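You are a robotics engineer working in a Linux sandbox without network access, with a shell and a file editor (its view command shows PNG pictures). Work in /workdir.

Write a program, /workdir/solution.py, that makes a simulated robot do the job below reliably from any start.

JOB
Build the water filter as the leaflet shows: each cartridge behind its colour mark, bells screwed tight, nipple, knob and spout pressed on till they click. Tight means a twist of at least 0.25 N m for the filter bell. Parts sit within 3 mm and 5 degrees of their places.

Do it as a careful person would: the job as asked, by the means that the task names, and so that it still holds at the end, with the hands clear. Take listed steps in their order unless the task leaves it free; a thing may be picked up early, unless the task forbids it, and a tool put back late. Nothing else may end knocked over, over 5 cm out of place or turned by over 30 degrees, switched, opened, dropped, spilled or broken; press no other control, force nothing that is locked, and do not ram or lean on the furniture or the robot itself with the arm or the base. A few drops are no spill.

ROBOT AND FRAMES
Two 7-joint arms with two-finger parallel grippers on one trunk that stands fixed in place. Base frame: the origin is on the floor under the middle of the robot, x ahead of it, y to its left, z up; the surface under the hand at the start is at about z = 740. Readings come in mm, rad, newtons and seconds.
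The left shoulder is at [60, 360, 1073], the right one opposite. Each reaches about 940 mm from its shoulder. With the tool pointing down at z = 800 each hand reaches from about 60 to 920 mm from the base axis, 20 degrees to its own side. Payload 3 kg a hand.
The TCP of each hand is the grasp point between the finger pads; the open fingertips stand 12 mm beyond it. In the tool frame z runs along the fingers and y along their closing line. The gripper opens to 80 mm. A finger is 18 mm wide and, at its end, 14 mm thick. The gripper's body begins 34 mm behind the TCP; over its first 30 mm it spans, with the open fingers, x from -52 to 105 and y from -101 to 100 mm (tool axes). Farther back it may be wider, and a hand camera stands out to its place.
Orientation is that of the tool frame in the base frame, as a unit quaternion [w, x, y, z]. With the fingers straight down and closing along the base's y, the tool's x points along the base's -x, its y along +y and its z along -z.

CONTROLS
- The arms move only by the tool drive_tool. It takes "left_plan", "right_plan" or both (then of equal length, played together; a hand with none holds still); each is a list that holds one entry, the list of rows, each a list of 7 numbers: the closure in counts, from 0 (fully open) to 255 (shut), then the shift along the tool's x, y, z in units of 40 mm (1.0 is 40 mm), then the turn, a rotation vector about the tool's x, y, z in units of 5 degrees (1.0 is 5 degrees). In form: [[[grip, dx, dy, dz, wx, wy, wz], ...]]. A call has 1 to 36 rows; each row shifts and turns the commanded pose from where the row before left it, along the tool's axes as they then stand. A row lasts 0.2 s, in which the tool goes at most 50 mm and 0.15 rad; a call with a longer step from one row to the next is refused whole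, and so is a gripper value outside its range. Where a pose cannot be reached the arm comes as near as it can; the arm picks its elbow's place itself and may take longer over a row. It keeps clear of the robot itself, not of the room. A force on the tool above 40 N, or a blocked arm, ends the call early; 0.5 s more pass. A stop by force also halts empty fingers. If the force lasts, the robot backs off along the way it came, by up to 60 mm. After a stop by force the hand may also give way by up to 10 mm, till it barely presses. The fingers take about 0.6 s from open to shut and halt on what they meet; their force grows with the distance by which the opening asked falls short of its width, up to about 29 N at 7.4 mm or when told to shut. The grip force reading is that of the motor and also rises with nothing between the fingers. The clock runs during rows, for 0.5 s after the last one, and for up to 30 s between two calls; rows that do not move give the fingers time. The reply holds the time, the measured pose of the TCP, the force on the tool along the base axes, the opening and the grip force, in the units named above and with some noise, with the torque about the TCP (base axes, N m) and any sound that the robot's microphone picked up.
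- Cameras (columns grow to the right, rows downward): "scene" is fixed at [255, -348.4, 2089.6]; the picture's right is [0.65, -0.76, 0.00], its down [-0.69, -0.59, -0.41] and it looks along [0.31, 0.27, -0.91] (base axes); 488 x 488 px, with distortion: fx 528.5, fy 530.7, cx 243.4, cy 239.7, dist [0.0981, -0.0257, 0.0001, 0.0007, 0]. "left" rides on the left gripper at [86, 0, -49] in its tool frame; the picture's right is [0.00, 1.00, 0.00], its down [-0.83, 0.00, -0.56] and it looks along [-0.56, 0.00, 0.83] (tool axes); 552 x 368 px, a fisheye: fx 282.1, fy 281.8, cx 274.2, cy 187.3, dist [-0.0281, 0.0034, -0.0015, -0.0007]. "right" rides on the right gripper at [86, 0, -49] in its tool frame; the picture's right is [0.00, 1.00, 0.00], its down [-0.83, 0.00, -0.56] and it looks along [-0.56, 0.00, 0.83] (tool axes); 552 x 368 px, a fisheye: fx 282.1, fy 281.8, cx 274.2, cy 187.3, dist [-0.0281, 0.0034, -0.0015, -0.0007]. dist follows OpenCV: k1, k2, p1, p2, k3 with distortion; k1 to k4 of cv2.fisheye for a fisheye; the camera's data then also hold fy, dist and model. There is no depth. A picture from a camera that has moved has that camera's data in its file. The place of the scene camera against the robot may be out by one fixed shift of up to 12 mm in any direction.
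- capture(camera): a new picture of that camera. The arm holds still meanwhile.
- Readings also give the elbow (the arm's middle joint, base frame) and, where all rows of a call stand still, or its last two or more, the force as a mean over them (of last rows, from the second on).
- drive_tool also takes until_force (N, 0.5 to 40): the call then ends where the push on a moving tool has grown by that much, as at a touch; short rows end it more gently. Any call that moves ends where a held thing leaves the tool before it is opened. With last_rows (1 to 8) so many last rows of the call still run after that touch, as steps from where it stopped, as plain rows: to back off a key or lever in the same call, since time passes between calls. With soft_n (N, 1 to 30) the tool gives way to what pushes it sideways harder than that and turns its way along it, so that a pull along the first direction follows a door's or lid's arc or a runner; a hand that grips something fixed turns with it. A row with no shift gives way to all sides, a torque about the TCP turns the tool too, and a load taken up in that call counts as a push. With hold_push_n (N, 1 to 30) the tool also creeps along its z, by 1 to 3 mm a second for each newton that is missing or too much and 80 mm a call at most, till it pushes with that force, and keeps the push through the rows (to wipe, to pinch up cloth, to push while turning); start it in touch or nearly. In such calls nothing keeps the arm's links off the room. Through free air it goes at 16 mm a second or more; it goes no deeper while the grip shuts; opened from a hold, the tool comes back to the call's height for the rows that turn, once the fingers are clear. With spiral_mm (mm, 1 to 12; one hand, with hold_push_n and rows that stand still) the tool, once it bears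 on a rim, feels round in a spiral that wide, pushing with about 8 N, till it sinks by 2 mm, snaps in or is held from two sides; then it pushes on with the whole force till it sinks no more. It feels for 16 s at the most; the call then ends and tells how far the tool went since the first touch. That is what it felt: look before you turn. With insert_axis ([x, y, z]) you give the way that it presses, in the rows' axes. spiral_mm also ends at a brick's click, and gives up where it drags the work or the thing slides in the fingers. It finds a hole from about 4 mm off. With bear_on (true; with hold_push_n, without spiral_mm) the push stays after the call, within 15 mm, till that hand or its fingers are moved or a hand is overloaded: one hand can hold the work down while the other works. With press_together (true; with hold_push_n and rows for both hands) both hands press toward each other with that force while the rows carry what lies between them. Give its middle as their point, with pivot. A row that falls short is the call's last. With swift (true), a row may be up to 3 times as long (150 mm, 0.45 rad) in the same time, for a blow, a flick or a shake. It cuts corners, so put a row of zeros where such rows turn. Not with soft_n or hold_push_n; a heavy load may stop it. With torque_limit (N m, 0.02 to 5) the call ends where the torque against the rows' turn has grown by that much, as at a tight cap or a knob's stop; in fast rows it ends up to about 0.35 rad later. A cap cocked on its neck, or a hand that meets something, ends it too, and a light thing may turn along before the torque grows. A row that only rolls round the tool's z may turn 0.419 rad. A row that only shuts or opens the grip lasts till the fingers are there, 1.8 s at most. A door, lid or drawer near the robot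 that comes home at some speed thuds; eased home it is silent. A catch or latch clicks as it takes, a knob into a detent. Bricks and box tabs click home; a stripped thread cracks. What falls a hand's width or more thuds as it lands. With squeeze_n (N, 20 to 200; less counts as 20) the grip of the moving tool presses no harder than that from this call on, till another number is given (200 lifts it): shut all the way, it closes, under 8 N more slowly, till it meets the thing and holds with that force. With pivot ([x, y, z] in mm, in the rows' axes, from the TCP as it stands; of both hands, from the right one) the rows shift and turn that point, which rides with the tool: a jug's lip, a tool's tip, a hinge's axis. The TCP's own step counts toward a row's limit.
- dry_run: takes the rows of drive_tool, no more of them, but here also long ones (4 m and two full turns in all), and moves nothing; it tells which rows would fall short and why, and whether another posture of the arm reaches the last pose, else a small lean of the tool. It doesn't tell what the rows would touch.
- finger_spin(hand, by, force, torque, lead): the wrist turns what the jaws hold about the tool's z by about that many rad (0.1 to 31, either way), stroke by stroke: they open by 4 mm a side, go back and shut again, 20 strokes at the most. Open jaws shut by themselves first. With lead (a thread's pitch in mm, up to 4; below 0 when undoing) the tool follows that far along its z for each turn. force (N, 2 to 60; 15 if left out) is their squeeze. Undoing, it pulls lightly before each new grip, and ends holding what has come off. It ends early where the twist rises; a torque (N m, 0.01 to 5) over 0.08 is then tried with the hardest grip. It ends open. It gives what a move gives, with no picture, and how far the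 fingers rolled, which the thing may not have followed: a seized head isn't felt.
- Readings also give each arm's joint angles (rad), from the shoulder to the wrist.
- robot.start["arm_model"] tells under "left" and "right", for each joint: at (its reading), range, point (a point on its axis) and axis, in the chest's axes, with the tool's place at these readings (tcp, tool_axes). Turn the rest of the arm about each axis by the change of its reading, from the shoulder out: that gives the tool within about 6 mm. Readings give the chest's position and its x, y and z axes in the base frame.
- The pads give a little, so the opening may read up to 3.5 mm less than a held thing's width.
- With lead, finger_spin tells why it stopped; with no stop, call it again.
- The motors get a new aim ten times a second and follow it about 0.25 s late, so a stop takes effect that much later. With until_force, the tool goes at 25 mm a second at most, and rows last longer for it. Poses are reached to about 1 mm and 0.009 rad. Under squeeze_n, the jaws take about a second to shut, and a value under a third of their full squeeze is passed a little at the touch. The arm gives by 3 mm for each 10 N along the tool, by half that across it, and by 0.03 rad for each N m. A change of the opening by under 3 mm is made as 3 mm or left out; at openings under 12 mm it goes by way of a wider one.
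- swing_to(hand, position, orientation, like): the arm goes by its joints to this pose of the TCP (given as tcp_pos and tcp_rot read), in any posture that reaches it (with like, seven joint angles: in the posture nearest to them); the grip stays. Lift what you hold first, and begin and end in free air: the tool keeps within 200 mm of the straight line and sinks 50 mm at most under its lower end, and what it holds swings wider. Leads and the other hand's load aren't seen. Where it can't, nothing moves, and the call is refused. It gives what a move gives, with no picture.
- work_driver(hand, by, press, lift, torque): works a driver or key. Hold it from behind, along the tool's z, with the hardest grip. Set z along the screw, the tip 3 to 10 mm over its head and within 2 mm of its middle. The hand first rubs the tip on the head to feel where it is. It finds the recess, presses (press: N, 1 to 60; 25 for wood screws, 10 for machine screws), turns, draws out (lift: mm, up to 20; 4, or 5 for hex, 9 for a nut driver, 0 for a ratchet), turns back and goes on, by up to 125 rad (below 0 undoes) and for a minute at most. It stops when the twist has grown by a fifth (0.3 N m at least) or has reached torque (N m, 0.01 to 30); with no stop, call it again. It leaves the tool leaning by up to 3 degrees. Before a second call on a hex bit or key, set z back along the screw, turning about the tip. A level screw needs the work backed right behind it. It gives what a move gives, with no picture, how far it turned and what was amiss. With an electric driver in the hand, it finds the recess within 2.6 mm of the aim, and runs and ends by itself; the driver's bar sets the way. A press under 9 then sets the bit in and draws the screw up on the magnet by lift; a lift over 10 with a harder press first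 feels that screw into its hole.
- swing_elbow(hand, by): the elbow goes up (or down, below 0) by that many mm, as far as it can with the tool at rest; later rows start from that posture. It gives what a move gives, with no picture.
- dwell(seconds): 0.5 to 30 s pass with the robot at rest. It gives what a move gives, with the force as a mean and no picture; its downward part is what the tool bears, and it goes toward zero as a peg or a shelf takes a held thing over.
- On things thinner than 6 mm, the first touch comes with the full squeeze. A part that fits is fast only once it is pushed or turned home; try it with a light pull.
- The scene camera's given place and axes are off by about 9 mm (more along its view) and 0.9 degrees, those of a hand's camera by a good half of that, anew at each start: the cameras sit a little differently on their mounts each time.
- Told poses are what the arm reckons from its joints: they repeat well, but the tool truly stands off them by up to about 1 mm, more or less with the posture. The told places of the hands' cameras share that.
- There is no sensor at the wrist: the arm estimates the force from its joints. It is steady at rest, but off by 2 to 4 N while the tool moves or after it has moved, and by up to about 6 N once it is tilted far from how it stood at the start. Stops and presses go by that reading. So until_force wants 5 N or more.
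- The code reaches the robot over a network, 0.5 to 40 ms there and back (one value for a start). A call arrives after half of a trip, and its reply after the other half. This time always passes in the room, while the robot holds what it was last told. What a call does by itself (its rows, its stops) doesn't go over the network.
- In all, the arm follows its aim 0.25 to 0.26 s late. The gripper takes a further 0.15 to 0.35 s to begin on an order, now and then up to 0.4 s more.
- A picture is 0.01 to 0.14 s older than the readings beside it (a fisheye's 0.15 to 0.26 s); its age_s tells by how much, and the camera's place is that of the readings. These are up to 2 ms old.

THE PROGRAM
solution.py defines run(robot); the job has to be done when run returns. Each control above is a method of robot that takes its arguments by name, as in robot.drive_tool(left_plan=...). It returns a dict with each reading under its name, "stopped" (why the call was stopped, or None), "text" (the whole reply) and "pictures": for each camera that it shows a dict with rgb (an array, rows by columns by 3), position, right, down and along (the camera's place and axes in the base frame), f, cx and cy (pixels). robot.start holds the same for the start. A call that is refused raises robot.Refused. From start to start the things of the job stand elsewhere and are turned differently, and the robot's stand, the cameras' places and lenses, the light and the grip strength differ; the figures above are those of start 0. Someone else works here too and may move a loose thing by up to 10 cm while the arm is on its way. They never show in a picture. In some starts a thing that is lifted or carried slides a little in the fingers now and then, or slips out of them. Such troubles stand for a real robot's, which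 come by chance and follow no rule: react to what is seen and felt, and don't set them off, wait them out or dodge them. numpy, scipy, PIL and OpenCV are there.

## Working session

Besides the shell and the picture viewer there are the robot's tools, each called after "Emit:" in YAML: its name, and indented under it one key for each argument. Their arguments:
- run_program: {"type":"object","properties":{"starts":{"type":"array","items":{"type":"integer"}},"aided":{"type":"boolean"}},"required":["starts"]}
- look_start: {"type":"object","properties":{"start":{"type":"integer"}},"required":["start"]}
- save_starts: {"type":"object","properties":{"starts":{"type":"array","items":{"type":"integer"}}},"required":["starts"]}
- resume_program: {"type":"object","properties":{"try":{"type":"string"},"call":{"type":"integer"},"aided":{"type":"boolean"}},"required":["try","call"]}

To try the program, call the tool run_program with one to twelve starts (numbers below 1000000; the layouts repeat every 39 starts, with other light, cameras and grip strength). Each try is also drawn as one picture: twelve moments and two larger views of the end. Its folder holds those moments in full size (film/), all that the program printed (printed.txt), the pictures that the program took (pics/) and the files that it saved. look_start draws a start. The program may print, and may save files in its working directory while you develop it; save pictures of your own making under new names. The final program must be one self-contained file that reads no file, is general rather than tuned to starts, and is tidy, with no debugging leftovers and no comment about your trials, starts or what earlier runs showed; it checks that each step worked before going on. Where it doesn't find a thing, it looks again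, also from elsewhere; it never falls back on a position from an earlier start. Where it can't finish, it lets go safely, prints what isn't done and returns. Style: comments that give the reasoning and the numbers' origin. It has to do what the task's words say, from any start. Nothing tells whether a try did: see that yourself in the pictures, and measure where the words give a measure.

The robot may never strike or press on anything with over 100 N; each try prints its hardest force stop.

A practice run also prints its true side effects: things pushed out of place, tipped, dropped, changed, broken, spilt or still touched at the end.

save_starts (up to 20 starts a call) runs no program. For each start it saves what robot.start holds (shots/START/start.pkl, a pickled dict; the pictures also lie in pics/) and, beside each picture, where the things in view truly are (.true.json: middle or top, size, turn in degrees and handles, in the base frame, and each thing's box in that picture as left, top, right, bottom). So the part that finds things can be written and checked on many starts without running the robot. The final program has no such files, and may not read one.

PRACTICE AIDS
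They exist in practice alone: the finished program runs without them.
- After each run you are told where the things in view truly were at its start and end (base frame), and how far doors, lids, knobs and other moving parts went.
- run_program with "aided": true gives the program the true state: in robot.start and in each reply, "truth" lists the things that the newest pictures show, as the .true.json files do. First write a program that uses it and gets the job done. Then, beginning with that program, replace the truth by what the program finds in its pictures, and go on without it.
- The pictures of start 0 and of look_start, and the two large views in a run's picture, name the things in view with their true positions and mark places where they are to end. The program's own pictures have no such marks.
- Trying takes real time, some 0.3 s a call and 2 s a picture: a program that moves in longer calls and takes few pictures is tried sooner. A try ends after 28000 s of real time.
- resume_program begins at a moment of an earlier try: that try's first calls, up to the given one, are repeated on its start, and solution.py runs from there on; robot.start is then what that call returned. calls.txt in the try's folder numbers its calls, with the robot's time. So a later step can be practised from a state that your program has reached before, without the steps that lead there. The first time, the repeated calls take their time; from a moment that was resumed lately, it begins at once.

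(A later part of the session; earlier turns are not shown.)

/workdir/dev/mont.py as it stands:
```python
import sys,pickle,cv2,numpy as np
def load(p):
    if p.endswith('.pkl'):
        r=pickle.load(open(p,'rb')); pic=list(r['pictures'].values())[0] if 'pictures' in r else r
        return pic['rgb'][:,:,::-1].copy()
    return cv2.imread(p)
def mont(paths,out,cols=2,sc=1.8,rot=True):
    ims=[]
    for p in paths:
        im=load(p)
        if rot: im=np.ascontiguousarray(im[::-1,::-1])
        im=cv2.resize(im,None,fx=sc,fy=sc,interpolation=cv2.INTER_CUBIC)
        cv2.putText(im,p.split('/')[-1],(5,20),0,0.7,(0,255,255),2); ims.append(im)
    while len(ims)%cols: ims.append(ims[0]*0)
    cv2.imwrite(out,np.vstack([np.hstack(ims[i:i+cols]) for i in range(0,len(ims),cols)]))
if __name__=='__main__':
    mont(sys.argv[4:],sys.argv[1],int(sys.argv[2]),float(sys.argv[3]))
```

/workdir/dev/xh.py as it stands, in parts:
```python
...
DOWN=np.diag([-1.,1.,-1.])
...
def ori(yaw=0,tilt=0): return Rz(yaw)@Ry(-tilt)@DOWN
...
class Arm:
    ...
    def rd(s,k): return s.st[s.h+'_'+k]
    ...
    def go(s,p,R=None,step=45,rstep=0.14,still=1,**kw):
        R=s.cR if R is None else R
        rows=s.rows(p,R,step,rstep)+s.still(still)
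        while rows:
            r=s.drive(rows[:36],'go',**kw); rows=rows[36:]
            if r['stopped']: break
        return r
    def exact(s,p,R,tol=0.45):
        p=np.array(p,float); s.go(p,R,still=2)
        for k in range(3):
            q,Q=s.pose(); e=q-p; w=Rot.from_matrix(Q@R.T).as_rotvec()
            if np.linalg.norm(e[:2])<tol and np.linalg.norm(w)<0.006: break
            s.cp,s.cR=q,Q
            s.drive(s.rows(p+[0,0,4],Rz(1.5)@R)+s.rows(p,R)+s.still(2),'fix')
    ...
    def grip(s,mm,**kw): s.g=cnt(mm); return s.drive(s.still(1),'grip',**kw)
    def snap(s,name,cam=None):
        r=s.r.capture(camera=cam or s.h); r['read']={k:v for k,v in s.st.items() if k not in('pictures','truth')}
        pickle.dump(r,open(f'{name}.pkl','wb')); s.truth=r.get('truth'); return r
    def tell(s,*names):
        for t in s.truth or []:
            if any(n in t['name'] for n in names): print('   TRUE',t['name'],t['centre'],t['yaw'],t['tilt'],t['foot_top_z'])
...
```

```bash
cd /workdir; cat dev/xh.py > solution.py; cat >> solution.py <<'EOF'
def run(robot):
    st=dict(robot.dwell(seconds=.5)); L=Arm(robot,'left',st); R=Arm(robot,'right',st)
    def W(x,y):
        a=np.radians(-90.67); return np.array([666.1,-26.7])+np.array([[np.cos(a),-np.sin(a)],[np.sin(a),np.cos(a)]])@[x,y]
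    def T(xy,z,O): return np.array([*xy,z])-2.9*O[:,2]
    # views of finished bells
    L.go([560,40,980],ori(0,0),still=2); L.snap('b0'); 
    L.go([600,120,960],ori(0,25),still=2); L.snap('b1')
    O=ori(6,25); n=(679,219)
    L.grip(40)
    L.go(T(n,860,O),O,still=2); L.snap('n0'); L.tell('nipple','base')
    L.exact(T(n,810,O),O); L.snap('n1')
    L.go(T(n,769,O),O,step=15,still=2); L.snap('n2')
    L.grip(0,squeeze_n=200); L.snap('n3');L.tell('nipple')
    L.go(T(n,850,O),O,step=20,still=2); L.snap('n4');L.tell('nipple')
    c=W(-113.1,-41.1)
    L.go(T(c,850,O),O,still=2); L.snap('n5')
    L.exact(T(c,817,O),O); L.snap('n6');L.tell('nipple')
    L.go(T(c,795,O),O,step=2,until_force=6); L.snap('n7');L.tell('nipple')
    for i in range(3):
        L.go(L.cp-[0,0,10],O,step=1.5,until_force=12); L.snap('n8%d'%i);L.tell('nipple','base')
        if L.rd('wrist_force')[2]>28: break
    L.grip(40); L.go(T(c,860,O),O,still=2); L.snap('n9');L.tell('nipple','base')
    L.go([560,300,1000],DOWN)
EOF
```

```text
(no output)
```

Emit:
resume_program:
  try: "runs/011_start0"
  call: 220
  aided: true

```text
start 0: the program ran to its end; ended at 407 s after 33 calls; force stops 0; side effects: none; picture: runs/012_start0/film.png
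truly, at the start (base frame, mm): filter base middle [667.0, -27.0, 769.0], turned -89.0 degrees; seal ring middle [598.0, 386.0, 754.0], turned -96.0 degrees; sediment cartridge middle [776.0, 279.0, 792.0], turned -96.0 degrees; seal ring middle [589.0, 299.0, 754.0], turned -96.0 degrees; carbon cartridge middle [766.0, 191.0, 792.0], turned -96.0 degrees; seal ring middle [579.0, 211.0, 754.0], turned -96.0 degrees; ceramic cartridge middle [785.0, 366.0, 792.0], turned -96.0 degrees; filter bell middle [750.0, -240.0, 804.0], turned -88.0 degrees; filter bell middle [754.0, -328.0, 804.0], turned -88.0 degrees; filter bell middle [757.0, -416.0, 804.0], turned -88.0 degrees; hose nipple middle [679.0, 219.0, 770.0], turned -96.0 degrees; swan spout middle [601.0, -386.0, 817.0], turned 2.0 degrees; tap knob middle [576.0, -265.0, 755.0], turned -88.0 degrees; aluminium tray middle [686.0, 288.0, 749.0], turned -96.0 degrees; baking tray middle [669.0, -332.0, 749.0], turned -88.0 degrees
truly, at the end (base frame, mm): filter base middle [668.0, -27.0, 769.0], turned -91.0 degrees; seal ring middle [691.0, -113.0, 776.0], turned -91.0 degrees; sediment cartridge middle [692.0, 58.0, 822.0], turned -98.0 degrees; seal ring middle [692.0, -28.0, 776.0], turned -91.0 degrees; carbon cartridge middle [691.0, -28.0, 822.0], turned -97.0 degrees; seal ring middle [693.0, 58.0, 776.0], turned -93.0 degrees; ceramic cartridge middle [691.0, -113.0, 822.0], turned -106.0 degrees; filter bell middle [693.0, 59.0, 838.0], turned -99.0 degrees; filter bell middle [692.0, -27.0, 838.0], turned -99.0 degrees; filter bell middle [691.0, -113.0, 838.0], turned -98.0 degrees; hose nipple middle [626.0, 86.0, 802.0], turned -95.0 degrees; swan spout middle [601.0, -386.0, 817.0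], turned 2.0 degrees; tap knob middle [576.0, -265.0, 755.0], turned -88.0 degrees; aluminium tray middle [687.0, 288.0, 749.0], turned -96.0 degrees; baking tray middle [669.0, -332.0, 749.0], turned -88.0 degrees; yellow t-shirt middle [810.0, 583.0, 766.0], its own corners (two of the hem, then the upper outer ends) [[775.0, 600.0, 742.0], [761.0, 581.0, 742.0], [809.0, 496.0, 741.0], [723.0, 680.0, 741.0]], the middle of its top edge [820.0, 636.0, 741.0], 24% lying open
0.68  0.13 -0.53][-0.16  0.26 -0.05] F[-1.1, 1.1, 1.4] M[0.13, -0.1, -0.2] o18.9 g29.3 
   TRUE hose nipple [679.0, 219.0, 849.0] -96.0 0 [825.0, 873.0]
392.8 l go p[624.6  86.  852.1] e[-0.51 -0.74 -0.53][-0.04  0.02 -0.02] F[0.1, 1.8, 1.1] M[0.04, 0.21, -0.13] o18.9 g29.4 
393.9 l go p[624.   86.9 819.5] e[-1.11  0.16 -0.13][-0.04  0.02 -0.02] F[-0.9, 1.8, 0.7] M[0.02, 0.05, -0.06] o18.9 g29.3 
395.3 l fix p[625.3  86.4 819.4] e[ 0.19 -0.34 -0.23][-0.07  0.13  0.09] F[-0.3, 1.7, 1.8] M[-0.08, -0.01, 0.08] o18.9 g28.7 
   TRUE hose nipple [627.0, 86.0, 816.0] -95.0 1 [792.0, 841.0]
396.9 l go p[624.7  85.4 813.9] e[-0.41 -1.34 16.27][-0.07  0.13  0.09] F[-1.3, -0.9, 1.6] M[0.23, 0.18, 0.07] o18.9 g29.2 ["stopped in row 5 (left hand): the force on the tool changed by as much as was asked; the commanded pose now lies on the row's line, as far along as the tool got"]
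   TRUE hose nipple [627.0, 86.0, 811.0] -96.0 0 [786.0, 835.0]
398.5 l go p[625.1  85.8 814.3] e[ 0.4  0.4 10.4][-0.07  0.13  0.09] F[-0.6, -1.1, 2.0] M[0.1, 0.21, -0.04] o18.9 g29.3 ["stopped in row 5 (left hand): the force on the tool changed by as much as was asked; the commanded pose now lies on the row's line, as far along as the tool got"]
   TRUE filter base [668.0, -27.0, 769.0] -91.0 0 [740.0, 798.0]
   TRUE hose nipple [627.0, 86.0, 811.0] -95.0 0 [787.0, 836.0]
400.7 l go p[624.2  85.5 804.4] e[-0.9 -0.3  0.1][-0.15  0.12 -0.04] F[-3.5, -3.4, 5.0] M[0.09, 0.19, 0.16] o18.9 g29.2 
   TRUE filter base [668.0, -27.0, 769.0] -91.0 0 [740.0, 798.0]
   TRUE hose nipple [626.0, 86.0, 802.0] -96.0 0 [777.0, 826.0]
402.3 l go p[624.1  85.6 804.4] e[-1.  -0.2 10.1][-0.06  0.01  0.09] F[-2.2, -2.1, 4.1] M[0.01, 0.18, 0.11] o18.9 g28.3 ["stopped in row 5 (left hand): the force on the tool changed by as much as was asked; the commanded pose now lies on the row's line, as far along as the tool got"]
   TRUE filter base [668.0, -27.0, 769.0] -91.0 0 [740.0, 798.0]
   TRUE hose nipple [626.0, 86.0, 802.0] -95.0 0 [777.0, 826.0]
404.1 l grip p[624.2  85.7 804.4] e[0.1 0.1 0. ][0. 0. 0.] F[0.7, -0.3, 2.0] M[0.09, 0.1, 0.11] o39.8 g0.0 
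405.4 l go p[626.2  87.7 862.5] e[ 1.09  0.96 -0.13][ 0.19 -0.31 -0.44] F[-0.8, 1.4, 1.0] M[-0.05, 0.01, -0.15] o39.8 g0.0 
   TRUE filter base [668.0, -27.0, 769.0] -91.0 0 [740.0, 798.0]
   TRUE hose nipple [626.0, 86.0, 802.0] -95.0 0 [777.0, 826.0]
407.4 l go p[ 562.2  300.4 1000.7] e[2.2 0.4 0.7][ 0.23 -0.34 -0.34] F[-0.3, 0.7, 0.3] M[0.0, -0.13, -0.1] o39.8 g0.0
```

```bash
cd /workdir; head -20 runs/012_start0/printed.txt | cut -c1-260; grep -i -n "click\|sound" runs/012_start0/printed.txt | head; python3 dev/mont.py v/a.png 3 0.9 runs/012_start0/{b0,b1,n0,n1,n2,n4,n5,n6,n9}.pkl
```

```text
380.4 l go p[559.9  39.7 979.8] e[-0.1 -0.3 -0.2][ 0.   -0.11  0.11] F[-2.1, 0.9, 1.9] M[-0.07, -0.23, -0.04] o55.8 g0.0 
382.1 l go p[600.2 120.1 960.2] e[0.2 0.1 0.2][-0.05  0.04  0.22] F[-1.4, 0.5, 0.5] M[0.15, -0.21, -0.08] o55.8 g0.0 
383.1 l grip p[600.3 120.  960.2] e[0.3 0.  0.2][-0.02  0.04  0.11] F[-1.3, 0.5, 0.6] M[0.14, -0.18, -0.09] o39.8 g0.1 
384.9 l go p[677.4 219.3 862.4] e[-0.38  0.43 -0.23][-0.16  0.26 -0.05] F[-0.1, 1.6, 0.8] M[0.07, 0.09, -0.18] o39.8 g0.0 
   TRUE filter base [668.0, -27.0, 769.0] -91.0 0 [740.0, 798.0]
   TRUE hose nipple [679.0, 219.0, 770.0] -96.0 0 [746.0, 794.0]
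386.2 l go p[677.7 219.  812.3] e[-0.08  0.13 -0.33][-0.16  0.26 -0.05] F[0.2, 0.4, 2.7] M[0.12, 0.17, 0.19] o39.8 g0.0 
387.8 l go p[677.8 219.  771.3] e[ 0.02  0.13 -0.33][-0.16  0.26 -0.05] F[-0.3, 2.0, 2.2] M[-0.1, 0.04, 0.08] o39.8 g0.1 
389.0 l grip p[677.8 218.7 771.5] e[ 0.02 -0.17 -0.13][-0.16  0.26 -0.05] F[0.0, 1.2, 2.3] M[-0.07, 0.08, 0.06] o23.0 g28.6 
   TRUE hose nipple [679.0, 219.0, 770.0] -96.0 0 [746.0, 794.0]
391.0 l go p[677.1 219.  852.1] e[-0.68  0.13 -0.53][-0.16  0.26 -0.05] F[-1.1, 1.1, 1.4] M[0.13, -0.1, -0.2] o18.9 g29.3 
   TRUE hose nipple [679.0, 219.0, 849.0] -96.0 0 [825.0, 873.0]
392.8 l go p[624.6  86.  852.1] e[-0.51 -0.74 -0.53][-0.04  0.02 -0.02] F[0.1, 1.8, 1.1] M[0.04, 0.21, -0.13] o18.9 g29.4 
393.9 l go p[624.   86.9 819.5] e[-1.11  0.16 -0.13][-0.04  0.02 -0.02] F[-0.9, 1.8, 0.7] M[0.02, 0.05, -0.06] o18.9 g29.3 
395.3 l fix p[625.3  86.4 819.4] e[ 0.19 -0.34 -0.23][-0.07  0.13  0.09] F[-0.3, 1.7, 1.8] M[-0.08, -0.01, 0.08] o18.9 g28.7 
   TRUE hose nipple [627.0, 86.0, 816.0] -95.0 1 [792.0, 841.0]
396.9 l go p[624.7  85.4 813.9] e[-0.41 -1.34 16.27][-0.07  0.13  0.09] F[-1.3, -0.9, 1.6] M[0.23, 0.18, 0.07] o18.9 g29.2 ["stopped in row 5 (left hand): the force on the tool changed by as much as was asked; the commanded pose now lies on the row's line, as 
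   TRUE hose nipple [627.0, 86.0, 811.0] -96.0 0 [786.0, 835.0]
398.5 l go p[625.1  85.8 814.3] e[ 0.4  0.4 10.4][-0.07  0.13  0.09] F[-0.6, -1.1, 2.0] M[0.1, 0.21, -0.04] o18.9 g29.3 ["stopped in row 5 (left hand): the force on the tool changed by as much as was asked; the commanded pose now lies on the row's line, as far
   TRUE filter base [668.0, -27.0, 769.0] -91.0 0 [740.0, 798.0]
```

View /workdir/v/a.png

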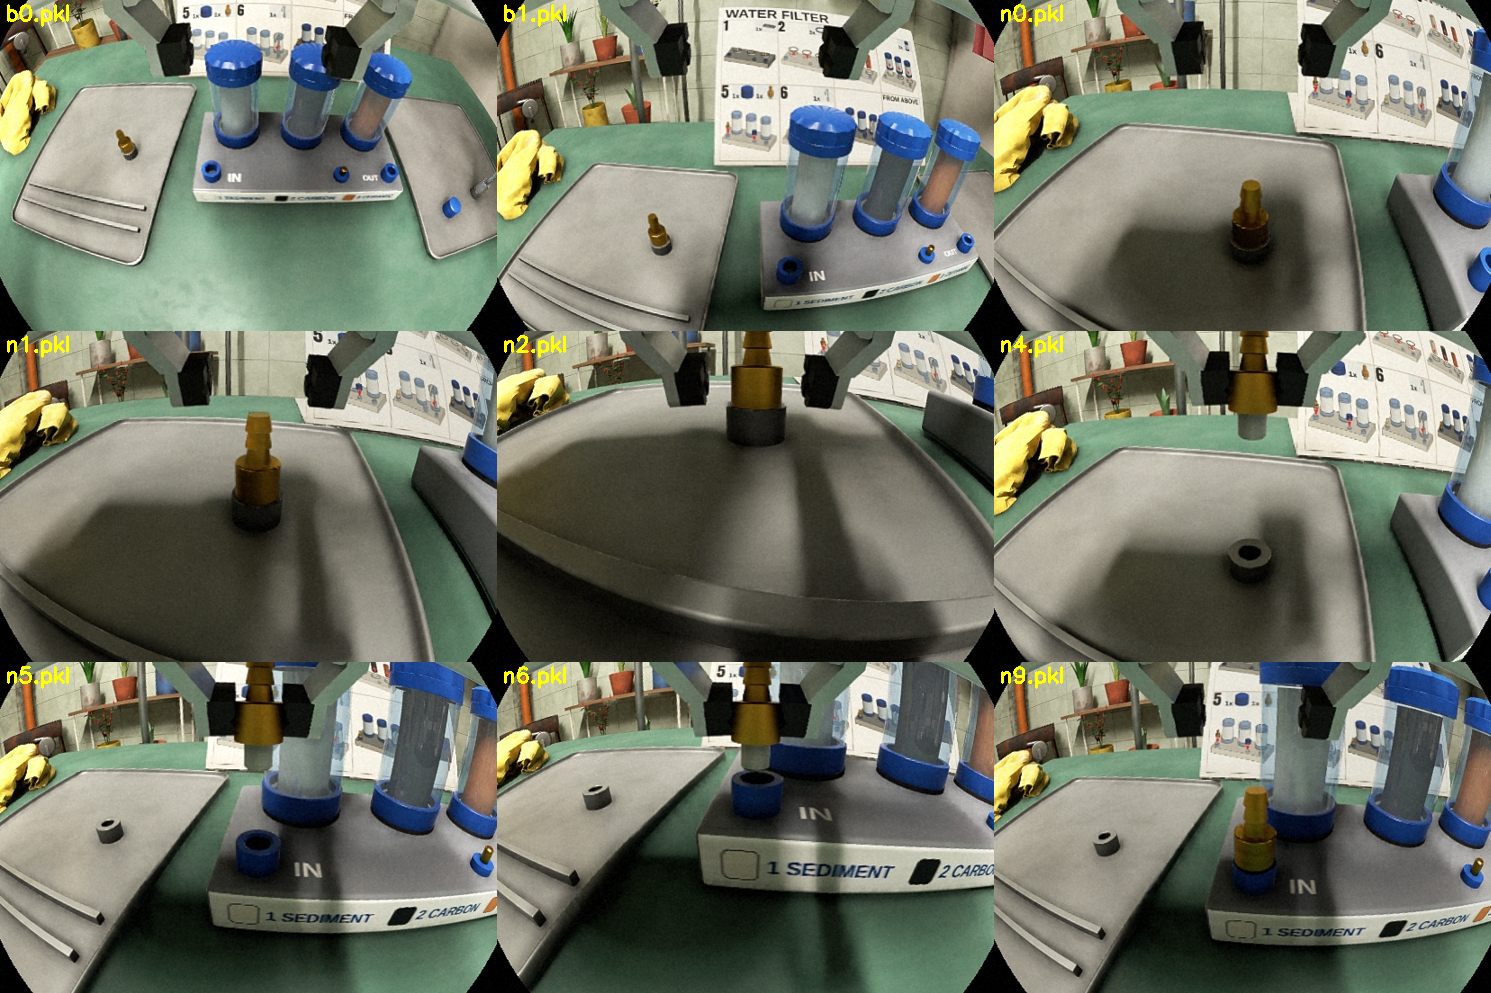

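```bash
cd /workdir; cat runs/012_start0/calls.txt | tail -12; python3 - <<'EOF'
import pickle
r=pickle.load(open('runs/012_start0/n81.pkl','rb'))['read']
print(r.keys()); print(r['text'])
for t in pickle.load(open('runs/003_start0/spout0.pkl','rb')).get('truth',[]): print(t)
import json
for t in json.load(open('shots/0/pics/000_scene.true.json'))['things']:
    if 'spout' in t['name'] or 'knob' in t['name']: print(t)
EOF
```

```text
242 396.9 s drive_tool
243 397.0 s capture
244 398.5 s drive_tool
245 398.6 s capture
246 400.7 s drive_tool
247 400.7 s capture
248 402.3 s drive_tool
249 402.3 s capture
250 404.1 s drive_tool
251 405.4 s drive_tool
252 405.5 s capture
253 407.4 s drive_tool
dict_keys(['stopped', 'text', 'time_s', 'left_tcp_pos', 'left_tcp_rot', 'left_wrist_force', 'left_mean force', 'left_moment', 'left_opening', 'left_grasp_force', 'left_joint angles', 'left_elbow', 'right_tcp_pos', 'right_tcp_rot', 'right_wrist_force', 'right_mean force', 'right_moment', 'right_opening', 'right_grasp_force', 'right_joint angles', 'right_elbow', 'chest position', 'chest axes', "left joints allow a turn about the tool's z of", 'stopped in row 5 (left hand)'])
time_s: 400.7
left_tcp_pos: [624.2, 85.5, 804.4]
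left_tcp_rot: [0.215, -0.051, 0.975, 0.01]
left_wrist_force: [-3.5, -3.4, 5.0]
left_moment: [0.09, 0.19, 0.16]
left_opening: 18.9
left_grasp_force: 29.2
left_joint angles: [-0.291, 0.798, 0.768, 1.995, -1.559, 0.635, 1.684]
left_elbow: [333.0, 381.9, 1251.0]
right_tcp_pos: [559.5, -249.6, 1000.5]
right_tcp_rot: [0.001, 0.0, 1.0, -0.002]
right_wrist_force: [-1.5, -0.7, 0.1]
right_moment: [0.12, -0.15, 0.06]
right_opening: 72.4
right_grasp_force: 0.1
right_joint angles: [0.188, -0.019, 0.03, 2.286, -0.003, 0.874, 0.222]
right_elbow: [134.1, -343.0, 1390.9]
left joints allow a turn about the tool's z of: [5.236, -0.349]
chest position: [-0.2, -0.1, 1072.9]
chest axes: [[1.0, 0.0, 0.0002], [0.0, 1.0, 0.0001], [-0.0002, -0.0001, 1.0]]
{'name': 'filter base', 'centre': [667.0, -27.0, 769.0], 'size': [270.0, 130.0, 58.0], 'yaw': -89.0, 'tilt': 0, 'foot_top_z': [740.0, 798.0]}
{'name': 'seal ring', 'centre': [598.0, 386.0, 754.0], 'size': [58.0, 58.0, 4.0], 'yaw': -96.0, 'tilt': 0, 'foot_top_z': [752.0, 756.0]}
{'name': 'sediment cartridge', 'centre': [776.0, 279.0, 792.0], 'size': [36.0, 36.0, 96.0], 'yaw': -96.0, 'tilt': 0, 'foot_top_z': [744.0, 840.0]}
{'name': 'seal ring', 'centre': [589.0, 299.0, 754.0], 'size': [58.0, 58.0, 4.0], 'yaw': -96.0, 'tilt': 0, 'foot_top_z': [752.0, 756.0]}
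{'name': 'carbon cartridge', 'centre': [766.0, 191.0, 792.0], 'size': [36.0, 36.0, 96.0], 'yaw': -96.0, 'tilt': 0, 'foot_top_z': [744.0, 840.0]}
{'name': 'seal ring', 'centre': [579.0, 211.0, 754.0], 'size': [58.0, 58.0, 4.0], 'yaw': -96.0, 'tilt': 0, 'foot_top_z': [752.0, 756.0]}
{'name': 'ceramic cartridge', 'centre': [785.0, 366.0, 792.0], 'size': [36.0, 36.0, 96.0], 'yaw': -96.0, 'tilt': 0, 'foot_top_z': [744.0, 840.0]}
{'name': 'filter bell', 'centre': [750.0, -240.0, 804.0], 'size': [58.0, 58.0, 120.0], 'yaw': -88.0, 'tilt': 0, 'foot_top_z': [744.0, 864.0]}
{'name': 'filter bell', 'centre': [754.0, -328.0, 804.0], 'size': [58.0, 58.0, 120.0], 'yaw': -88.0, 'tilt': 0, 'foot_top_z': [744.0, 864.0]}
{'name': 'filter bell', 'centre': [757.0, -416.0, 804.0], 'size': [58.0, 58.0, 120.0], 'yaw': -88.0, 'tilt': 0, 'foot_top_z': [744.0, 864.0]}
{'name': 'hose nipple', 'centre': [679.0, 219.0, 770.0], 'size': [20.0, 20.0, 48.0], 'yaw': -96.0, 'tilt': 0, 'foot_top_z': [746.0, 794.0]}
{'name': 'swan spout', 'centre': [601.0, -386.0, 817.0], 'size': [20.0, 78.0, 143.0], 'yaw': 2.0, 'tilt': 2, 'foot_top_z': [744.0, 890.0]}
{'name': 'tap knob', 'centre': [576.0, -265.0, 755.0], 'size': [27.0, 27.0, 22.0], 'yaw': -88.0, 'tilt': 0, 'foot_top_z': [744.0, 766.0]}
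{'name': 'baking tray', 'centre': [669.0, -332.0, 749.0], 'size': [280.0, 320.0, 18.0], 'yaw': -88.0, 'tilt': 0, 'foot_top_z': [740.0, 758.0]}
{'name': 'aluminium tray', 'centre': [686.0, 288.0, 749.0], 'size': [280.0, 320.0, 18.0], 'yaw': -96.0, 'tilt': 0, 'foot_top_z': [740.0, 758.0]}
{'name': 'yellow t-shirt', 'centre': [810.0, 583.0, 766.0], 'corners': [[688.0, 511.0, 742.0], [856.0, 495.0, 745.0], [904.0, 651.0, 773.0], [713.0, 679.0, 754.0]], 'top_z': 818.0, 'own_corners': [[775.0, 600.0, 742.0], [761.0, 581.0, 742.0], [809.0, 496.0, 741.0], [723.0, 680.0, 741.0]], 'lies_open': 0.24, 'neck': [820.0, 636.0, 741.0]}
{'name': 'swan spout', 'centre': [601.0, -386.0, 817.0], 'size': [20.0, 78.0, 143.0], 'yaw': 2.0, 'tilt': 2, 'foot_top_z': [744.0, 890.0], 'box': [335, 356, 374, 379]}
{'name': 'tap knob', 'centre': [576.0, -265.0, 755.0], 'size': [27.0, 27.0, 22.0], 'yaw': -88.0, 'tilt': 0, 'foot_top_z': [744.0, 766.0], 'box': [299, 346, 310, 355]}
```

```bash
cd /workdir; cat dev/xh.py > solution.py; cat >> solution.py <<'EOF'
def run(robot):
    st=dict(robot.dwell(seconds=.5)); L=Arm(robot,'left',st); R=Arm(robot,'right',st); L.g=255.
    def W(x,y):
        a=np.radians(-90.67); return np.array([666.1,-26.7])+np.array([[np.cos(a),-np.sin(a)],[np.sin(a),np.cos(a)]])@[x,y]
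    def T(xy,z,O): return np.array([*xy,z])-2.9*O[:,2]
    def press(A,n=7):
        for i in range(n):
            A.go(A.cp-[0,0,2.0],still=3)
            if A.rd('mean force')[2]>30: break
    O=L.cR; c=W(-113.1,-41.1)
    press(L); L.snap('x'); L.tell('nipple')
    L.grip(40); L.go(T(c,870,O),O,still=2); L.snap('n9');L.tell('nipple','base')
    L.go([560,300,1000],DOWN)
    O=ori(0,15); n=(576,-265)
    R.grip(48)
    R.go(T(n,850,O),O,still=2); R.snap('k0')
    R.exact(T(n,800,O),O); R.snap('k1')
    R.go(T(n,758.5,O),O,step=15,still=2); R.snap('k2')
    R.grip(0,squeeze_n=200); 
    R.go(T(n,850,O),O,step=20,still=2); R.snap('k4');R.tell('knob')
    c=W(43.2,-41.3)
    R.go(T(c,850,O),O,still=2); R.snap('k5')
    R.exact(T(c,815,O),O); R.snap('k6');R.tell('knob')
    R.go(T(c,790,O),O,step=2,until_force=8); R.snap('k7');R.tell('knob')
    press(R,12); R.snap('x');R.tell('knob')
    R.grip(48); R.go(T(c,870,O),O,still=2); R.snap('k9');R.tell('knob','base')
    R.go([560,-250,1000],DOWN)
EOF
```

```text
(no output)
```

Emit:
resume_program:
  try: "runs/012_start0"
  call: 249
  aided: true

```text
start 0: the program ran to its end; ended at 462 s after 51 calls; force stops 0; side effects: none; picture: runs/013_start0/film.png
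truly, at the start (base frame, mm): filter base middle [667.0, -27.0, 769.0], turned -89.0 degrees; seal ring middle [598.0, 386.0, 754.0], turned -96.0 degrees; sediment cartridge middle [776.0, 279.0, 792.0], turned -96.0 degrees; seal ring middle [589.0, 299.0, 754.0], turned -96.0 degrees; carbon cartridge middle [766.0, 191.0, 792.0], turned -96.0 degrees; seal ring middle [579.0, 211.0, 754.0], turned -96.0 degrees; ceramic cartridge middle [785.0, 366.0, 792.0], turned -96.0 degrees; filter bell middle [750.0, -240.0, 804.0], turned -88.0 degrees; filter bell middle [754.0, -328.0, 804.0], turned -88.0 degrees; filter bell middle [757.0, -416.0, 804.0], turned -88.0 degrees; hose nipple middle [679.0, 219.0, 770.0], turned -96.0 degrees; swan spout middle [601.0, -386.0, 817.0], turned 2.0 degrees; tap knob middle [576.0, -265.0, 755.0], turned -88.0 degrees; aluminium tray middle [686.0, 288.0, 749.0], turned -96.0 degrees; baking tray middle [669.0, -332.0, 749.0], turned -88.0 degrees
truly, at the end (base frame, mm): filter base middle [668.0, -27.0, 769.0], turned -91.0 degrees; seal ring middle [691.0, -113.0, 776.0], turned -91.0 degrees; sediment cartridge middle [692.0, 58.0, 822.0], turned -98.0 degrees; seal ring middle [692.0, -28.0, 776.0], turned -91.0 degrees; carbon cartridge middle [691.0, -28.0, 822.0], turned -97.0 degrees; seal ring middle [693.0, 58.0, 776.0], turned -93.0 degrees; ceramic cartridge middle [691.0, -113.0, 822.0], turned -106.0 degrees; filter bell middle [693.0, 59.0, 838.0], turned -99.0 degrees; filter bell middle [692.0, -27.0, 838.0], turned -99.0 degrees; filter bell middle [691.0, -113.0, 838.0], turned -98.0 degrees; hose nipple middle [626.0, 85.0, 800.0], turned -95.0 degrees; swan spout middle [601.0, -386.0, 817.0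], turned 2.0 degrees; tap knob middle [624.0, -70.0, 791.0], turned -87.0 degrees; aluminium tray middle [687.0, 288.0, 749.0], turned -96.0 degrees; baking tray middle [669.0, -332.0, 749.0], turned -88.0 degrees; yellow t-shirt middle [810.0, 583.0, 766.0], its own corners (two of the hem, then the upper outer ends) [[775.0, 600.0, 742.0], [761.0, 581.0, 742.0], [809.0, 496.0, 741.0], [723.0, 680.0, 741.0]], the middle of its top edge [820.0, 636.0, 741.0], 24% lying open
25 -0.09 -0.  ][-0.24 -0.17  0.08] F[-0.7, -0.6, 1.5] M[0.15, -0.02, 0.19] o26.4 g28.7 
   TRUE tap knob [624.0, -69.0, 812.0] -88.0 0 [801.0, 823.0]
440.1 r go p[623.8 -69.8 805.9] e[ 0.25 -0.39 13.1 ][-0.24 -0.06  0.08] F[-1.2, -0.3, 1.3] M[0.08, -0.12, 0.15] o26.4 g28.6 ["stopped in row 9 (right hand): the force on the tool changed by as much as was asked; the commanded pose now lies on the row's line, as far along as the tool got"]
   TRUE tap knob [624.0, -69.0, 800.0] -88.0 0 [789.0, 811.0]
441.4 r go p[623.9 -70.1 803.7] e[ 0.1 -0.3 -0.2][0. 0. 0.] F[-1.1, -1.3, 1.2] M[0.14, -0.09, 0.21] o26.4 g28.8 
442.8 r go p[624.1 -70.1 801.9] e[ 0.3 -0.3  0. ][0. 0. 0.] F[-1.1, -1.0, 1.1] M[0.15, 0.07, 0.24] o26.4 g29.2 
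444.1 r go p[623.9 -70.  799.9] e[ 0.1 -0.2  0. ][0. 0. 0.] F[-1.5, -0.5, 0.8] M[0.1, -0.01, 0.3] o26.4 g28.3 
445.5 r go p[624.  -70.1 798.3] e[ 0.2 -0.3  0.4][0. 0. 0.] F[-1.0, -0.7, 1.7] M[0.17, -0.02, 0.23] o26.4 g28.9 
446.8 r go p[624.  -70.1 798.2] e[ 0.2 -0.3  2.3][ 0.   -0.11  0.  ] F[-1.9, -1.4, 4.8] M[0.15, 0.0, 0.22] o26.4 g28.6 
448.2 r go p[624.  -70.1 798.2] e[ 0.2 -0.3  4.3][ 0.   -0.11  0.  ] F[-3.4, -2.2, 8.7] M[0.14, 0.03, 0.23] o26.4 g28.5 
449.5 r go p[624.  -70.1 798.1] e[ 0.2 -0.3  6.2][ 0.1  -0.23  0.13] F[-4.8, -3.3, 12.7] M[0.13, 0.04, 0.22] o26.4 g28.8 
450.8 r go p[624.  -70.1 798. ] e[ 0.2 -0.3  8.1][ 0.1  -0.23  0.13] F[-6.3, -4.1, 16.6] M[0.1, 0.07, 0.22] o26.4 g28.8 
452.2 r go p[623.8 -70.2 797.3] e[ 0.  -0.4  9.4][ 0.11 -0.34  0.02] F[-8.2, -4.9, 18.8] M[0.07, 0.01, 0.23] o26.4 g29.2 ['heard: snap']
453.5 r go p[624.  -70.2 797.1] e[ 0.2 -0.4 11.2][ 0.11 -0.45  0.02] F[-11.3, -6.6, 22.7] M[0.05, -0.01, 0.21] o26.4 g29.1 
454.9 r go p[624.  -70.2 796.3] e[ 0.2 -0.4 12.4][ 0.23 -0.57  0.03] F[-10.1, -5.8, 24.7] M[0.1, -0.02, 0.24] o26.4 g28.6 
456.2 r go p[624.2 -70.1 795.7] e[ 0.4 -0.3 13.8][ 0.24 -0.68 -0.08] F[-9.9, -7.6, 27.5] M[0.09, -0.09, 0.22] o26.4 g28.9 
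   TRUE tap knob [624.0, -70.0, 791.0] -87.0 0 [780.0, 802.0]
458.2 r grip p[624.2 -70.2 795.7] e[ 0.4 -0.4 13.8][ 0.24 -0.68 -0.08] F[-1.4, -0.4, 0.5] M[0.14, -0.12, 0.24] o48.3 g0.0 
459.8 r go p[623.5 -69.7 873.5] e[-0.05 -0.29  0.7 ][ 0.11 -0.06  0.01] F[-1.2, -0.2, 1.1] M[-0.02, 0.02, 0.2] o48.3 g0.0 
   TRUE filter base [668.0, -27.0, 769.0] -91.0 0 [740.0, 798.0]
   TRUE tap knob [624.0, -70.0, 791.0] -87.0 0 [780.0, 802.0]
461.8 r go p[ 559.7 -250.4  999.4] e[-0.3 -0.4 -0.6][ 0.34 -0.46  0.  ] F[-0.6, 0.0, -1.1] M[0.05, 0.03, 0.01] o48.3 g0.2
```

```bash
cd /workdir; head -24 runs/013_start0/printed.txt | cut -c1-220; python3 dev/mont.py v/a.png 3 0.9 runs/013_start0/{k0,k1,k2,k4,k5,k6,k7,k9,n9}.pkl
```

```text
404.7 l go p[624.4  85.6 804.3] e[-0.1  0.   2. ][ 0.03 -0.11 -0.11] F[-4.1, -2.1, 8.0] M[0.02, 0.17, 0.09] o18.9 g28.6 
406.0 l go p[624.4  85.6 804.2] e[-0.1  0.   3.9][ 0.04 -0.22 -0.11] F[-4.7, -1.2, 12.5] M[0.04, 0.21, 0.11] o18.9 g29.0 
407.4 l go p[624.4  85.5 804.2] e[-0.1 -0.1  5.9][ 0.04 -0.22 -0.11] F[-5.6, -0.1, 16.8] M[0.04, 0.23, 0.1] o18.9 g28.6 
408.7 l go p[624.5  85.4 804.1] e[ 0.  -0.2  7.8][ 0.05 -0.47 -0.11] F[-6.3, 0.9, 21.1] M[0.07, 0.18, 0.12] o18.9 g29.1 
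410.1 l go p[624.6  85.3 803.9] e[ 0.1 -0.3  9.6][ 0.05 -0.47 -0.11] F[-7.2, 1.8, 25.4] M[0.13, 0.16, 0.09] o18.9 g28.9 
411.4 l go p[624.2  85.1 803. ] e[-0.3 -0.5 10.7][ 0.04 -0.69 -0.  ] F[-8.9, 3.2, 27.6] M[0.19, 0.06, 0.06] o18.9 g29.7 ['heard: snap']
412.7 l go p[624.3  85.1 802.9] e[-0.2 -0.5 12.6][ 0.06 -0.69 -0.11] F[-8.7, 3.2, 30.2] M[0.24, 0.07, 0.08] o18.9 g28.7 
   TRUE hose nipple [626.0, 85.0, 800.0] -95.0 0 [776.0, 825.0]
414.8 l grip p[624.2  85.1 802.9] e[-0.3 -0.5 12.6][-0.07 -0.81 -0.03] F[0.8, -0.7, 2.0] M[0.16, 0.1, 0.09] o39.8 g0.0 
416.1 l go p[626.4  87.3 872.9] e[1.29 0.55 0.27][ 0.04 -0.33 -0.12] F[-0.6, 1.3, 1.5] M[0.12, 0.0, -0.12] o39.8 g0.1 
   TRUE filter base [668.0, -27.0, 769.0] -91.0 0 [740.0, 798.0]
   TRUE hose nipple [626.0, 85.0, 800.0] -95.0 0 [776.0, 825.0]
418.1 l go p[ 561.2  300.8 1000.3] e[1.2 0.8 0.3][ 0.   -0.46 -0.46] F[-0.6, 1.4, 0.2] M[-0.01, -0.05, -0.08] o39.8 g0.1 
419.4 r grip p[ 559.6 -249.6 1000.2] e[ 0.2  0.  -0.2][-0.    0.11 -0.  ] F[-1.3, 0.1, 0.4] M[0.14, -0.07, 0.2] o47.9 g0.1 
421.2 r go p[ 575.4 -264.9  852.8] e[ 0.15  0.1  -0.  ][-0.07  0.07 -0.36] F[-1.7, -0.9, 0.7] M[0.14, -0.18, 0.04] o47.9 g0.0 
422.5 r go p[ 575.2 -264.3  802.8] e[-0.05  0.7  -0.  ][-0.07 -0.06 -0.36] F[-0.7, -0.2, 1.2] M[0.05, 0.01, 0.17] o47.9 g0.1 
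423.9 r fix p[ 575.8 -265.2  802.6] e[ 0.55 -0.2  -0.2 ][0.31 0.3  0.27] F[0.2, -0.7, 1.2] M[0.12, 0.09, 0.17] o47.9 g0.0 
425.2 r fix p[ 575.3 -265.1  802.9] e[ 0.05 -0.1   0.1 ][-0.14 -0.06  0.21] F[-0.9, -0.9, 1.3] M[0.19, 0.07, 0.25] o47.9 g0.1 
426.8 r go p[ 575.3 -265.3  761.5] e[ 0.05 -0.3   0.2 ][-0.14 -0.06  0.21] F[0.0, -1.2, 0.9] M[0.16, 0.03, 0.14] o47.9 g0.0 
428.5 r grip p[ 575.2 -265.3  761.5] e[-0.05 -0.3   0.2 ][-0.14 -0.06  0.21] F[-0.1, -1.3, 0.8] M[0.2, 0.03, 0.12] o26.4 g29.0 
430.4 r go p[ 574.  -265.   853.2] e[-1.25  0.    0.4 ][-0.14 -0.06  0.21] F[-0.4, -0.3, 0.6] M[0.06, 0.04, 0.03] o26.4 g28.9 
   TRUE tap knob [575.0, -264.0, 847.0] -88.0 0 [836.0, 858.0]
432.4 r go p[622.8 -69.2 852.2] e[-0.75  0.21 -0.6 ][-0.14 -0.06  0.21] F[-0.2, -0.7, 0.3] M[0.16, -0.09, 0.04] o26.4 g28.9 
433.6 r go p[622.4 -69.6 817.7] e[-1.15 -0.19 -0.1 ][-0.14 -0.06  0.21] F[-1.0, -0.9, 1.0] M[0.16, -0.12, 0.2] o26.4 g28.9 
```

View /workdir/v/a.png

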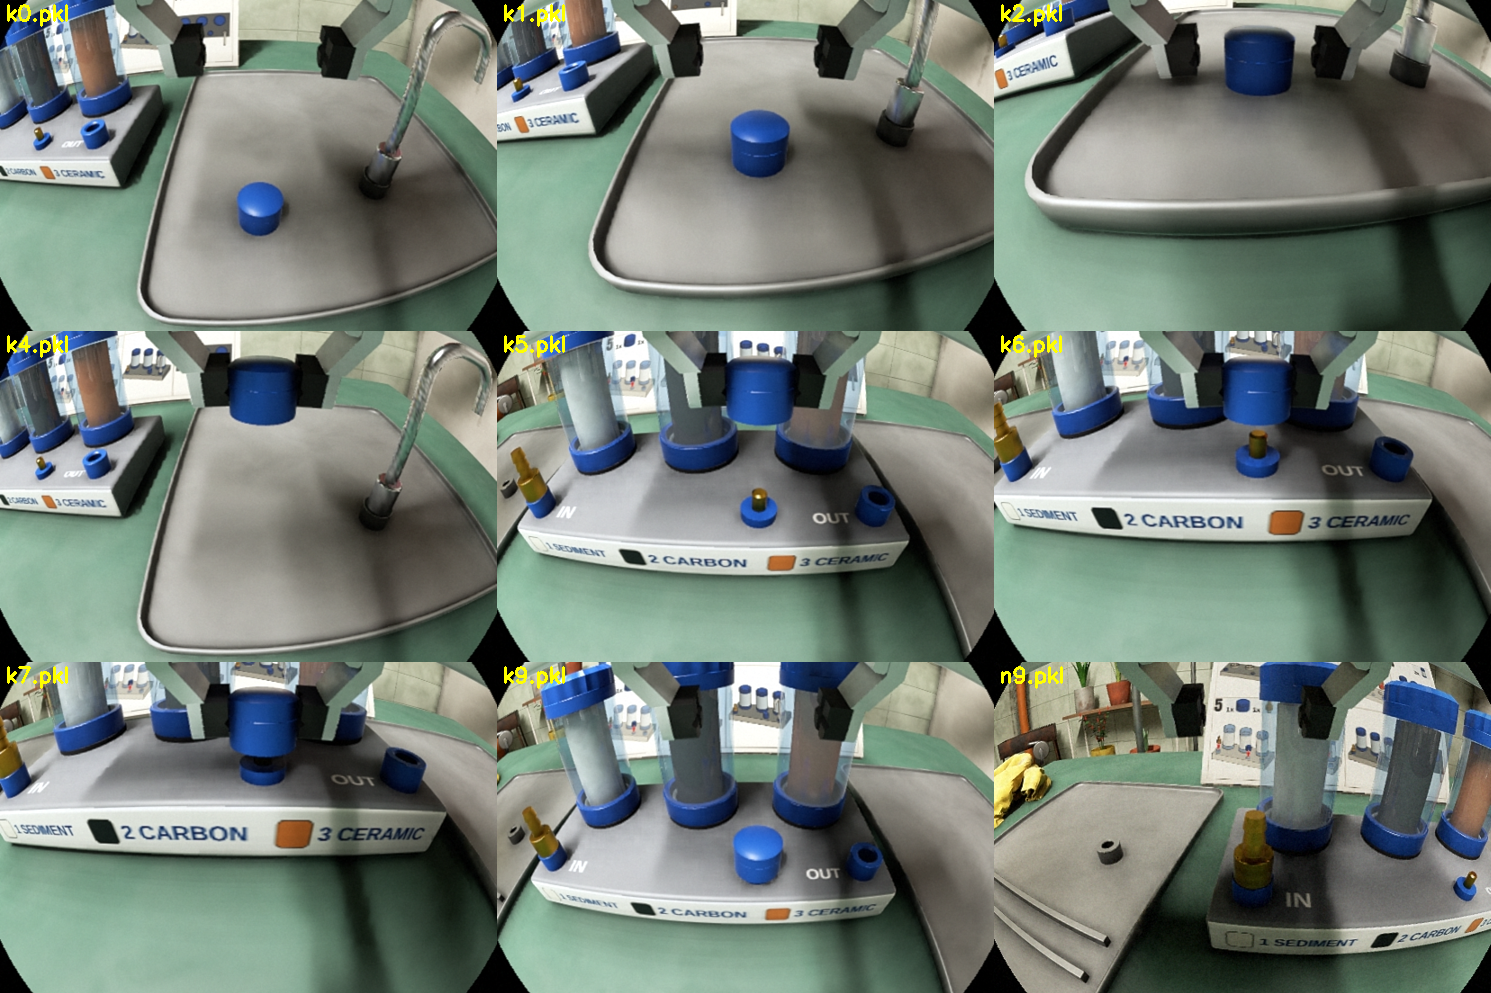

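```bash
cd /workdir; tail -1 runs/013_start0/calls.txt; cat dev/xh.py > solution.py; cat >> solution.py <<'EOF'
def run(robot):
    st=dict(robot.dwell(seconds=.5)); L=Arm(robot,'left',st); R=Arm(robot,'right',st)
    def W(x,y):
        a=np.radians(-90.67); return np.array([666.1,-26.7])+np.array([[np.cos(a),-np.sin(a)],[np.sin(a),np.cos(a)]])@[x,y]
    def press(A,n=7):
        for i in range(n):
            r=A.go(A.cp-[0,0,2.0],still=3)
            if A.rd('mean force')[2]>33 or 'snap' in r['text']: break
    n=(600,-359)
    R.go([590,-350,920],ori(0,0),still=2); R.snap('s0')
    R.go([590,-380,920],ori(45,0),still=2); R.snap('s1')
    O=ori(112,0)
    R.grip(36)
    R.go([*n,920],O,still=2); R.snap('s2')
    R.exact([*n,880],O); R.snap('s3')
    R.go([*n,859],O,step=10,still=2,until_force=6); R.snap('s4'); R.tell('spout')
    R.grip(0,squeeze_n=200); R.snap('s5'); R.tell('spout','baking')
    R.go([*n,880],O,step=10,still=2); R.snap('s6'); R.tell('spout','baking')
    R.go([*n,930],O,step=30,still=2); 
    O=ori(112-92.67,0)
    c=W(113.1,-41.1)
    R.go([*c,930],O,still=2); R.snap('s7');R.tell('spout')
    R.exact([*c,908],O); R.snap('s8');R.tell('spout')
    R.go([*c,885],O,step=2,until_force=8); R.snap('s9');R.tell('spout')
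    press(R,12); R.snap('x');R.tell('spout')
    R.grip(36); R.go([*c,960],O,still=2); R.snap('s10');R.tell('spout','base')
    R.go([560,-250,1000],DOWN)
EOF
```

```text
300 461.8 s drive_tool
```

Emit:
resume_program:
  try: "runs/013_start0"
  call: 300
  aided: true

```text
start 0: the program ran to its end; ended at 506 s after 41 calls; force stops 1, the hardest at 40 N; side effects: none; picture: runs/014_start0/film.png
truly, at the start (base frame, mm): filter base middle [667.0, -27.0, 769.0], turned -89.0 degrees; seal ring middle [598.0, 386.0, 754.0], turned -96.0 degrees; sediment cartridge middle [776.0, 279.0, 792.0], turned -96.0 degrees; seal ring middle [589.0, 299.0, 754.0], turned -96.0 degrees; carbon cartridge middle [766.0, 191.0, 792.0], turned -96.0 degrees; seal ring middle [579.0, 211.0, 754.0], turned -96.0 degrees; ceramic cartridge middle [785.0, 366.0, 792.0], turned -96.0 degrees; filter bell middle [750.0, -240.0, 804.0], turned -88.0 degrees; filter bell middle [754.0, -328.0, 804.0], turned -88.0 degrees; filter bell middle [757.0, -416.0, 804.0], turned -88.0 degrees; hose nipple middle [679.0, 219.0, 770.0], turned -96.0 degrees; swan spout middle [601.0, -386.0, 817.0], turned 2.0 degrees; tap knob middle [576.0, -265.0, 755.0], turned -88.0 degrees; aluminium tray middle [686.0, 288.0, 749.0], turned -96.0 degrees; baking tray middle [669.0, -332.0, 749.0], turned -88.0 degrees
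truly, at the end (base frame, mm): filter base middle [668.0, -27.0, 769.0], turned -91.0 degrees; seal ring middle [691.0, -113.0, 776.0], turned -91.0 degrees; sediment cartridge middle [692.0, 58.0, 822.0], turned -98.0 degrees; seal ring middle [692.0, -28.0, 776.0], turned -91.0 degrees; carbon cartridge middle [691.0, -27.0, 822.0], turned -97.0 degrees; seal ring middle [693.0, 58.0, 776.0], turned -93.0 degrees; ceramic cartridge middle [691.0, -113.0, 822.0], turned -106.0 degrees; filter bell middle [693.0, 59.0, 838.0], turned -98.0 degrees; filter bell middle [692.0, -27.0, 838.0], turned -99.0 degrees; filter bell middle [691.0, -113.0, 838.0], turned -98.0 degrees; hose nipple middle [626.0, 85.0, 800.0], turned -95.0 degrees; swan spout middle [605.0, -259.0, 752.0], turned -164.0 degrees; tap knob middle [624.0, -70.0, 791.0], turned -82.0 degrees; aluminium tray middle [687.0, 288.0, 749.0], turned -96.0 degrees; baking tray middle [668.0, -332.0, 749.0], turned -88.0 degrees; yellow t-shirt middle [810.0, 583.0, 766.0], its own corners (two of the hem, then the upper outer ends) [[775.0, 600.0, 742.0], [761.0, 581.0, 742.0], [809.0, 496.0, 741.0], [723.0, 680.0, 741.0]], the middle of its top edge [820.0, 636.0, 741.0], 24% lying open
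-0.2, -0.3] M[0.1, -0.1, 0.11] o9.5 g28.5 
   TRUE swan spout [596.0, -138.0, 866.0] -89.0 3 [794.0, 939.0]
485.1 r go p[ 624.7 -139.2  900.8] e[ 1.02  0.11 15.8 ][-0.15  0.21 -0.22] F[-0.6, -0.6, -0.1] M[0.22, -0.02, 0.22] o9.5 g28.5 ["stopped in row 8 (right hand): the force on the tool changed by as much as was asked; the commanded pose now lies on the row's line, as far along as the tool got"]
   TRUE swan spout [596.0, -138.0, 859.0] -89.0 3 [787.0, 932.0]
486.5 r go p[ 624.9 -139.2  900.8] e[0.2 0.  2. ][0. 0. 0.] F[-1.5, -1.0, 3.9] M[0.18, 0.06, 0.22] o9.5 g29.0 
487.9 r go p[ 624.8 -139.5  900.8] e[ 0.1 -0.3  4. ][ 0.15 -0.21 -0.  ] F[-1.3, -1.2, 7.2] M[0.23, 0.01, 0.23] o9.5 g28.4 
489.2 r go p[ 625.4 -139.6  900.6] e[ 0.7 -0.4  5.8][ 0.17 -0.32  0.  ] F[-1.8, -1.3, 11.3] M[0.23, 0.01, 0.22] o9.5 g29.4 
490.5 r go p[ 625.9 -139.1  900.7] e[1.2 0.1 7.9][ 0.17 -0.32  0.  ] F[-2.1, -1.6, 15.1] M[0.21, 0.01, 0.22] o9.5 g28.8 
491.9 r go p[ 625.7 -138.9  900.6] e[1.  0.3 9.8][ 0.21 -0.55 -0.11] F[-1.8, -1.8, 18.5] M[0.22, -0.04, 0.2] o9.5 g29.1 
493.2 r go p[ 626.5 -138.6  900.5] e[ 1.8  0.6 11.7][ 0.19 -0.43 -0.11] F[-2.2, -1.6, 22.5] M[0.2, 0.07, 0.19] o9.5 g29.0 
494.6 r go p[ 626.5 -138.   899.9] e[ 1.8  1.2 13.1][ 0.34 -0.64 -0.11] F[-1.8, -1.2, 24.7] M[0.27, 0.03, 0.13] o9.5 g29.0 
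495.9 r go p[ 626.9 -137.9  898.6] e[ 2.2  1.3 13.8][ 0.47 -0.73  0.  ] F[-2.1, -0.1, 25.9] M[0.29, 0.02, 0.12] o9.5 g28.8 
497.2 r go p[ 627.6 -137.5  898.5] e[ 2.9  1.7 15.7][ 0.47 -0.73  0.  ] F[-2.7, -0.6, 29.7] M[0.3, 0.05, 0.07] o9.5 g29.0 
498.6 r go p[ 626.5 -137.   892.2] e[ 1.8  2.2 11.4][ 0.68 -0.58 -0.  ] F[-2.5, 1.1, 22.2] M[0.44, 0.06, 0.08] o9.4 g29.3 
499.9 r go p[ 626.2 -136.5  892. ] e[ 1.5  2.7 13.2][ 0.57 -0.6  -0.  ] F[-2.8, 0.6, 24.6] M[0.29, 0.07, 0.14] o9.4 g28.4 
501.3 r go p[ 627.3 -136.6  891.8] e[ 2.6  2.6 15. ][ 0.57 -0.6  -0.  ] F[-2.8, 0.8, 27.5] M[0.23, 0.09, 0.14] o9.4 g28.9 
   TRUE swan spout [597.0, -137.0, 860.0] -87.0 1 [788.0, 932.0]
503.4 r grip p[ 627.1 -136.6  891.7] e[ 2.4  2.6 14.9][ 0.57 -0.6  -0.  ] F[-0.1, -0.7, 1.1] M[0.19, -0.04, 0.15] o36.4 g0.1 
504.7 r go p[ 622.8 -140.   960. ] e[-0.88 -0.69  0.  ][ 0.13 -0.09 -0.22] F[-0.9, 0.1, 0.4] M[0.09, 0.0, 0.27] o36.4 g0.1 
   TRUE filter base [668.0, -27.0, 769.0] -91.0 0 [740.0, 798.0]
   TRUE swan spout [605.0, -259.0, 752.0] -164.0 93 [739.0, 766.0]
506.1 r go p[ 559.3 -250.3  999.6] e[-0.7 -0.3 -0.4][ 0.   -0.23  0.  ] F[-1.9, -0.8, 0.2] M[0.19, -0.07, 0.15] o36.4 g0.1
```

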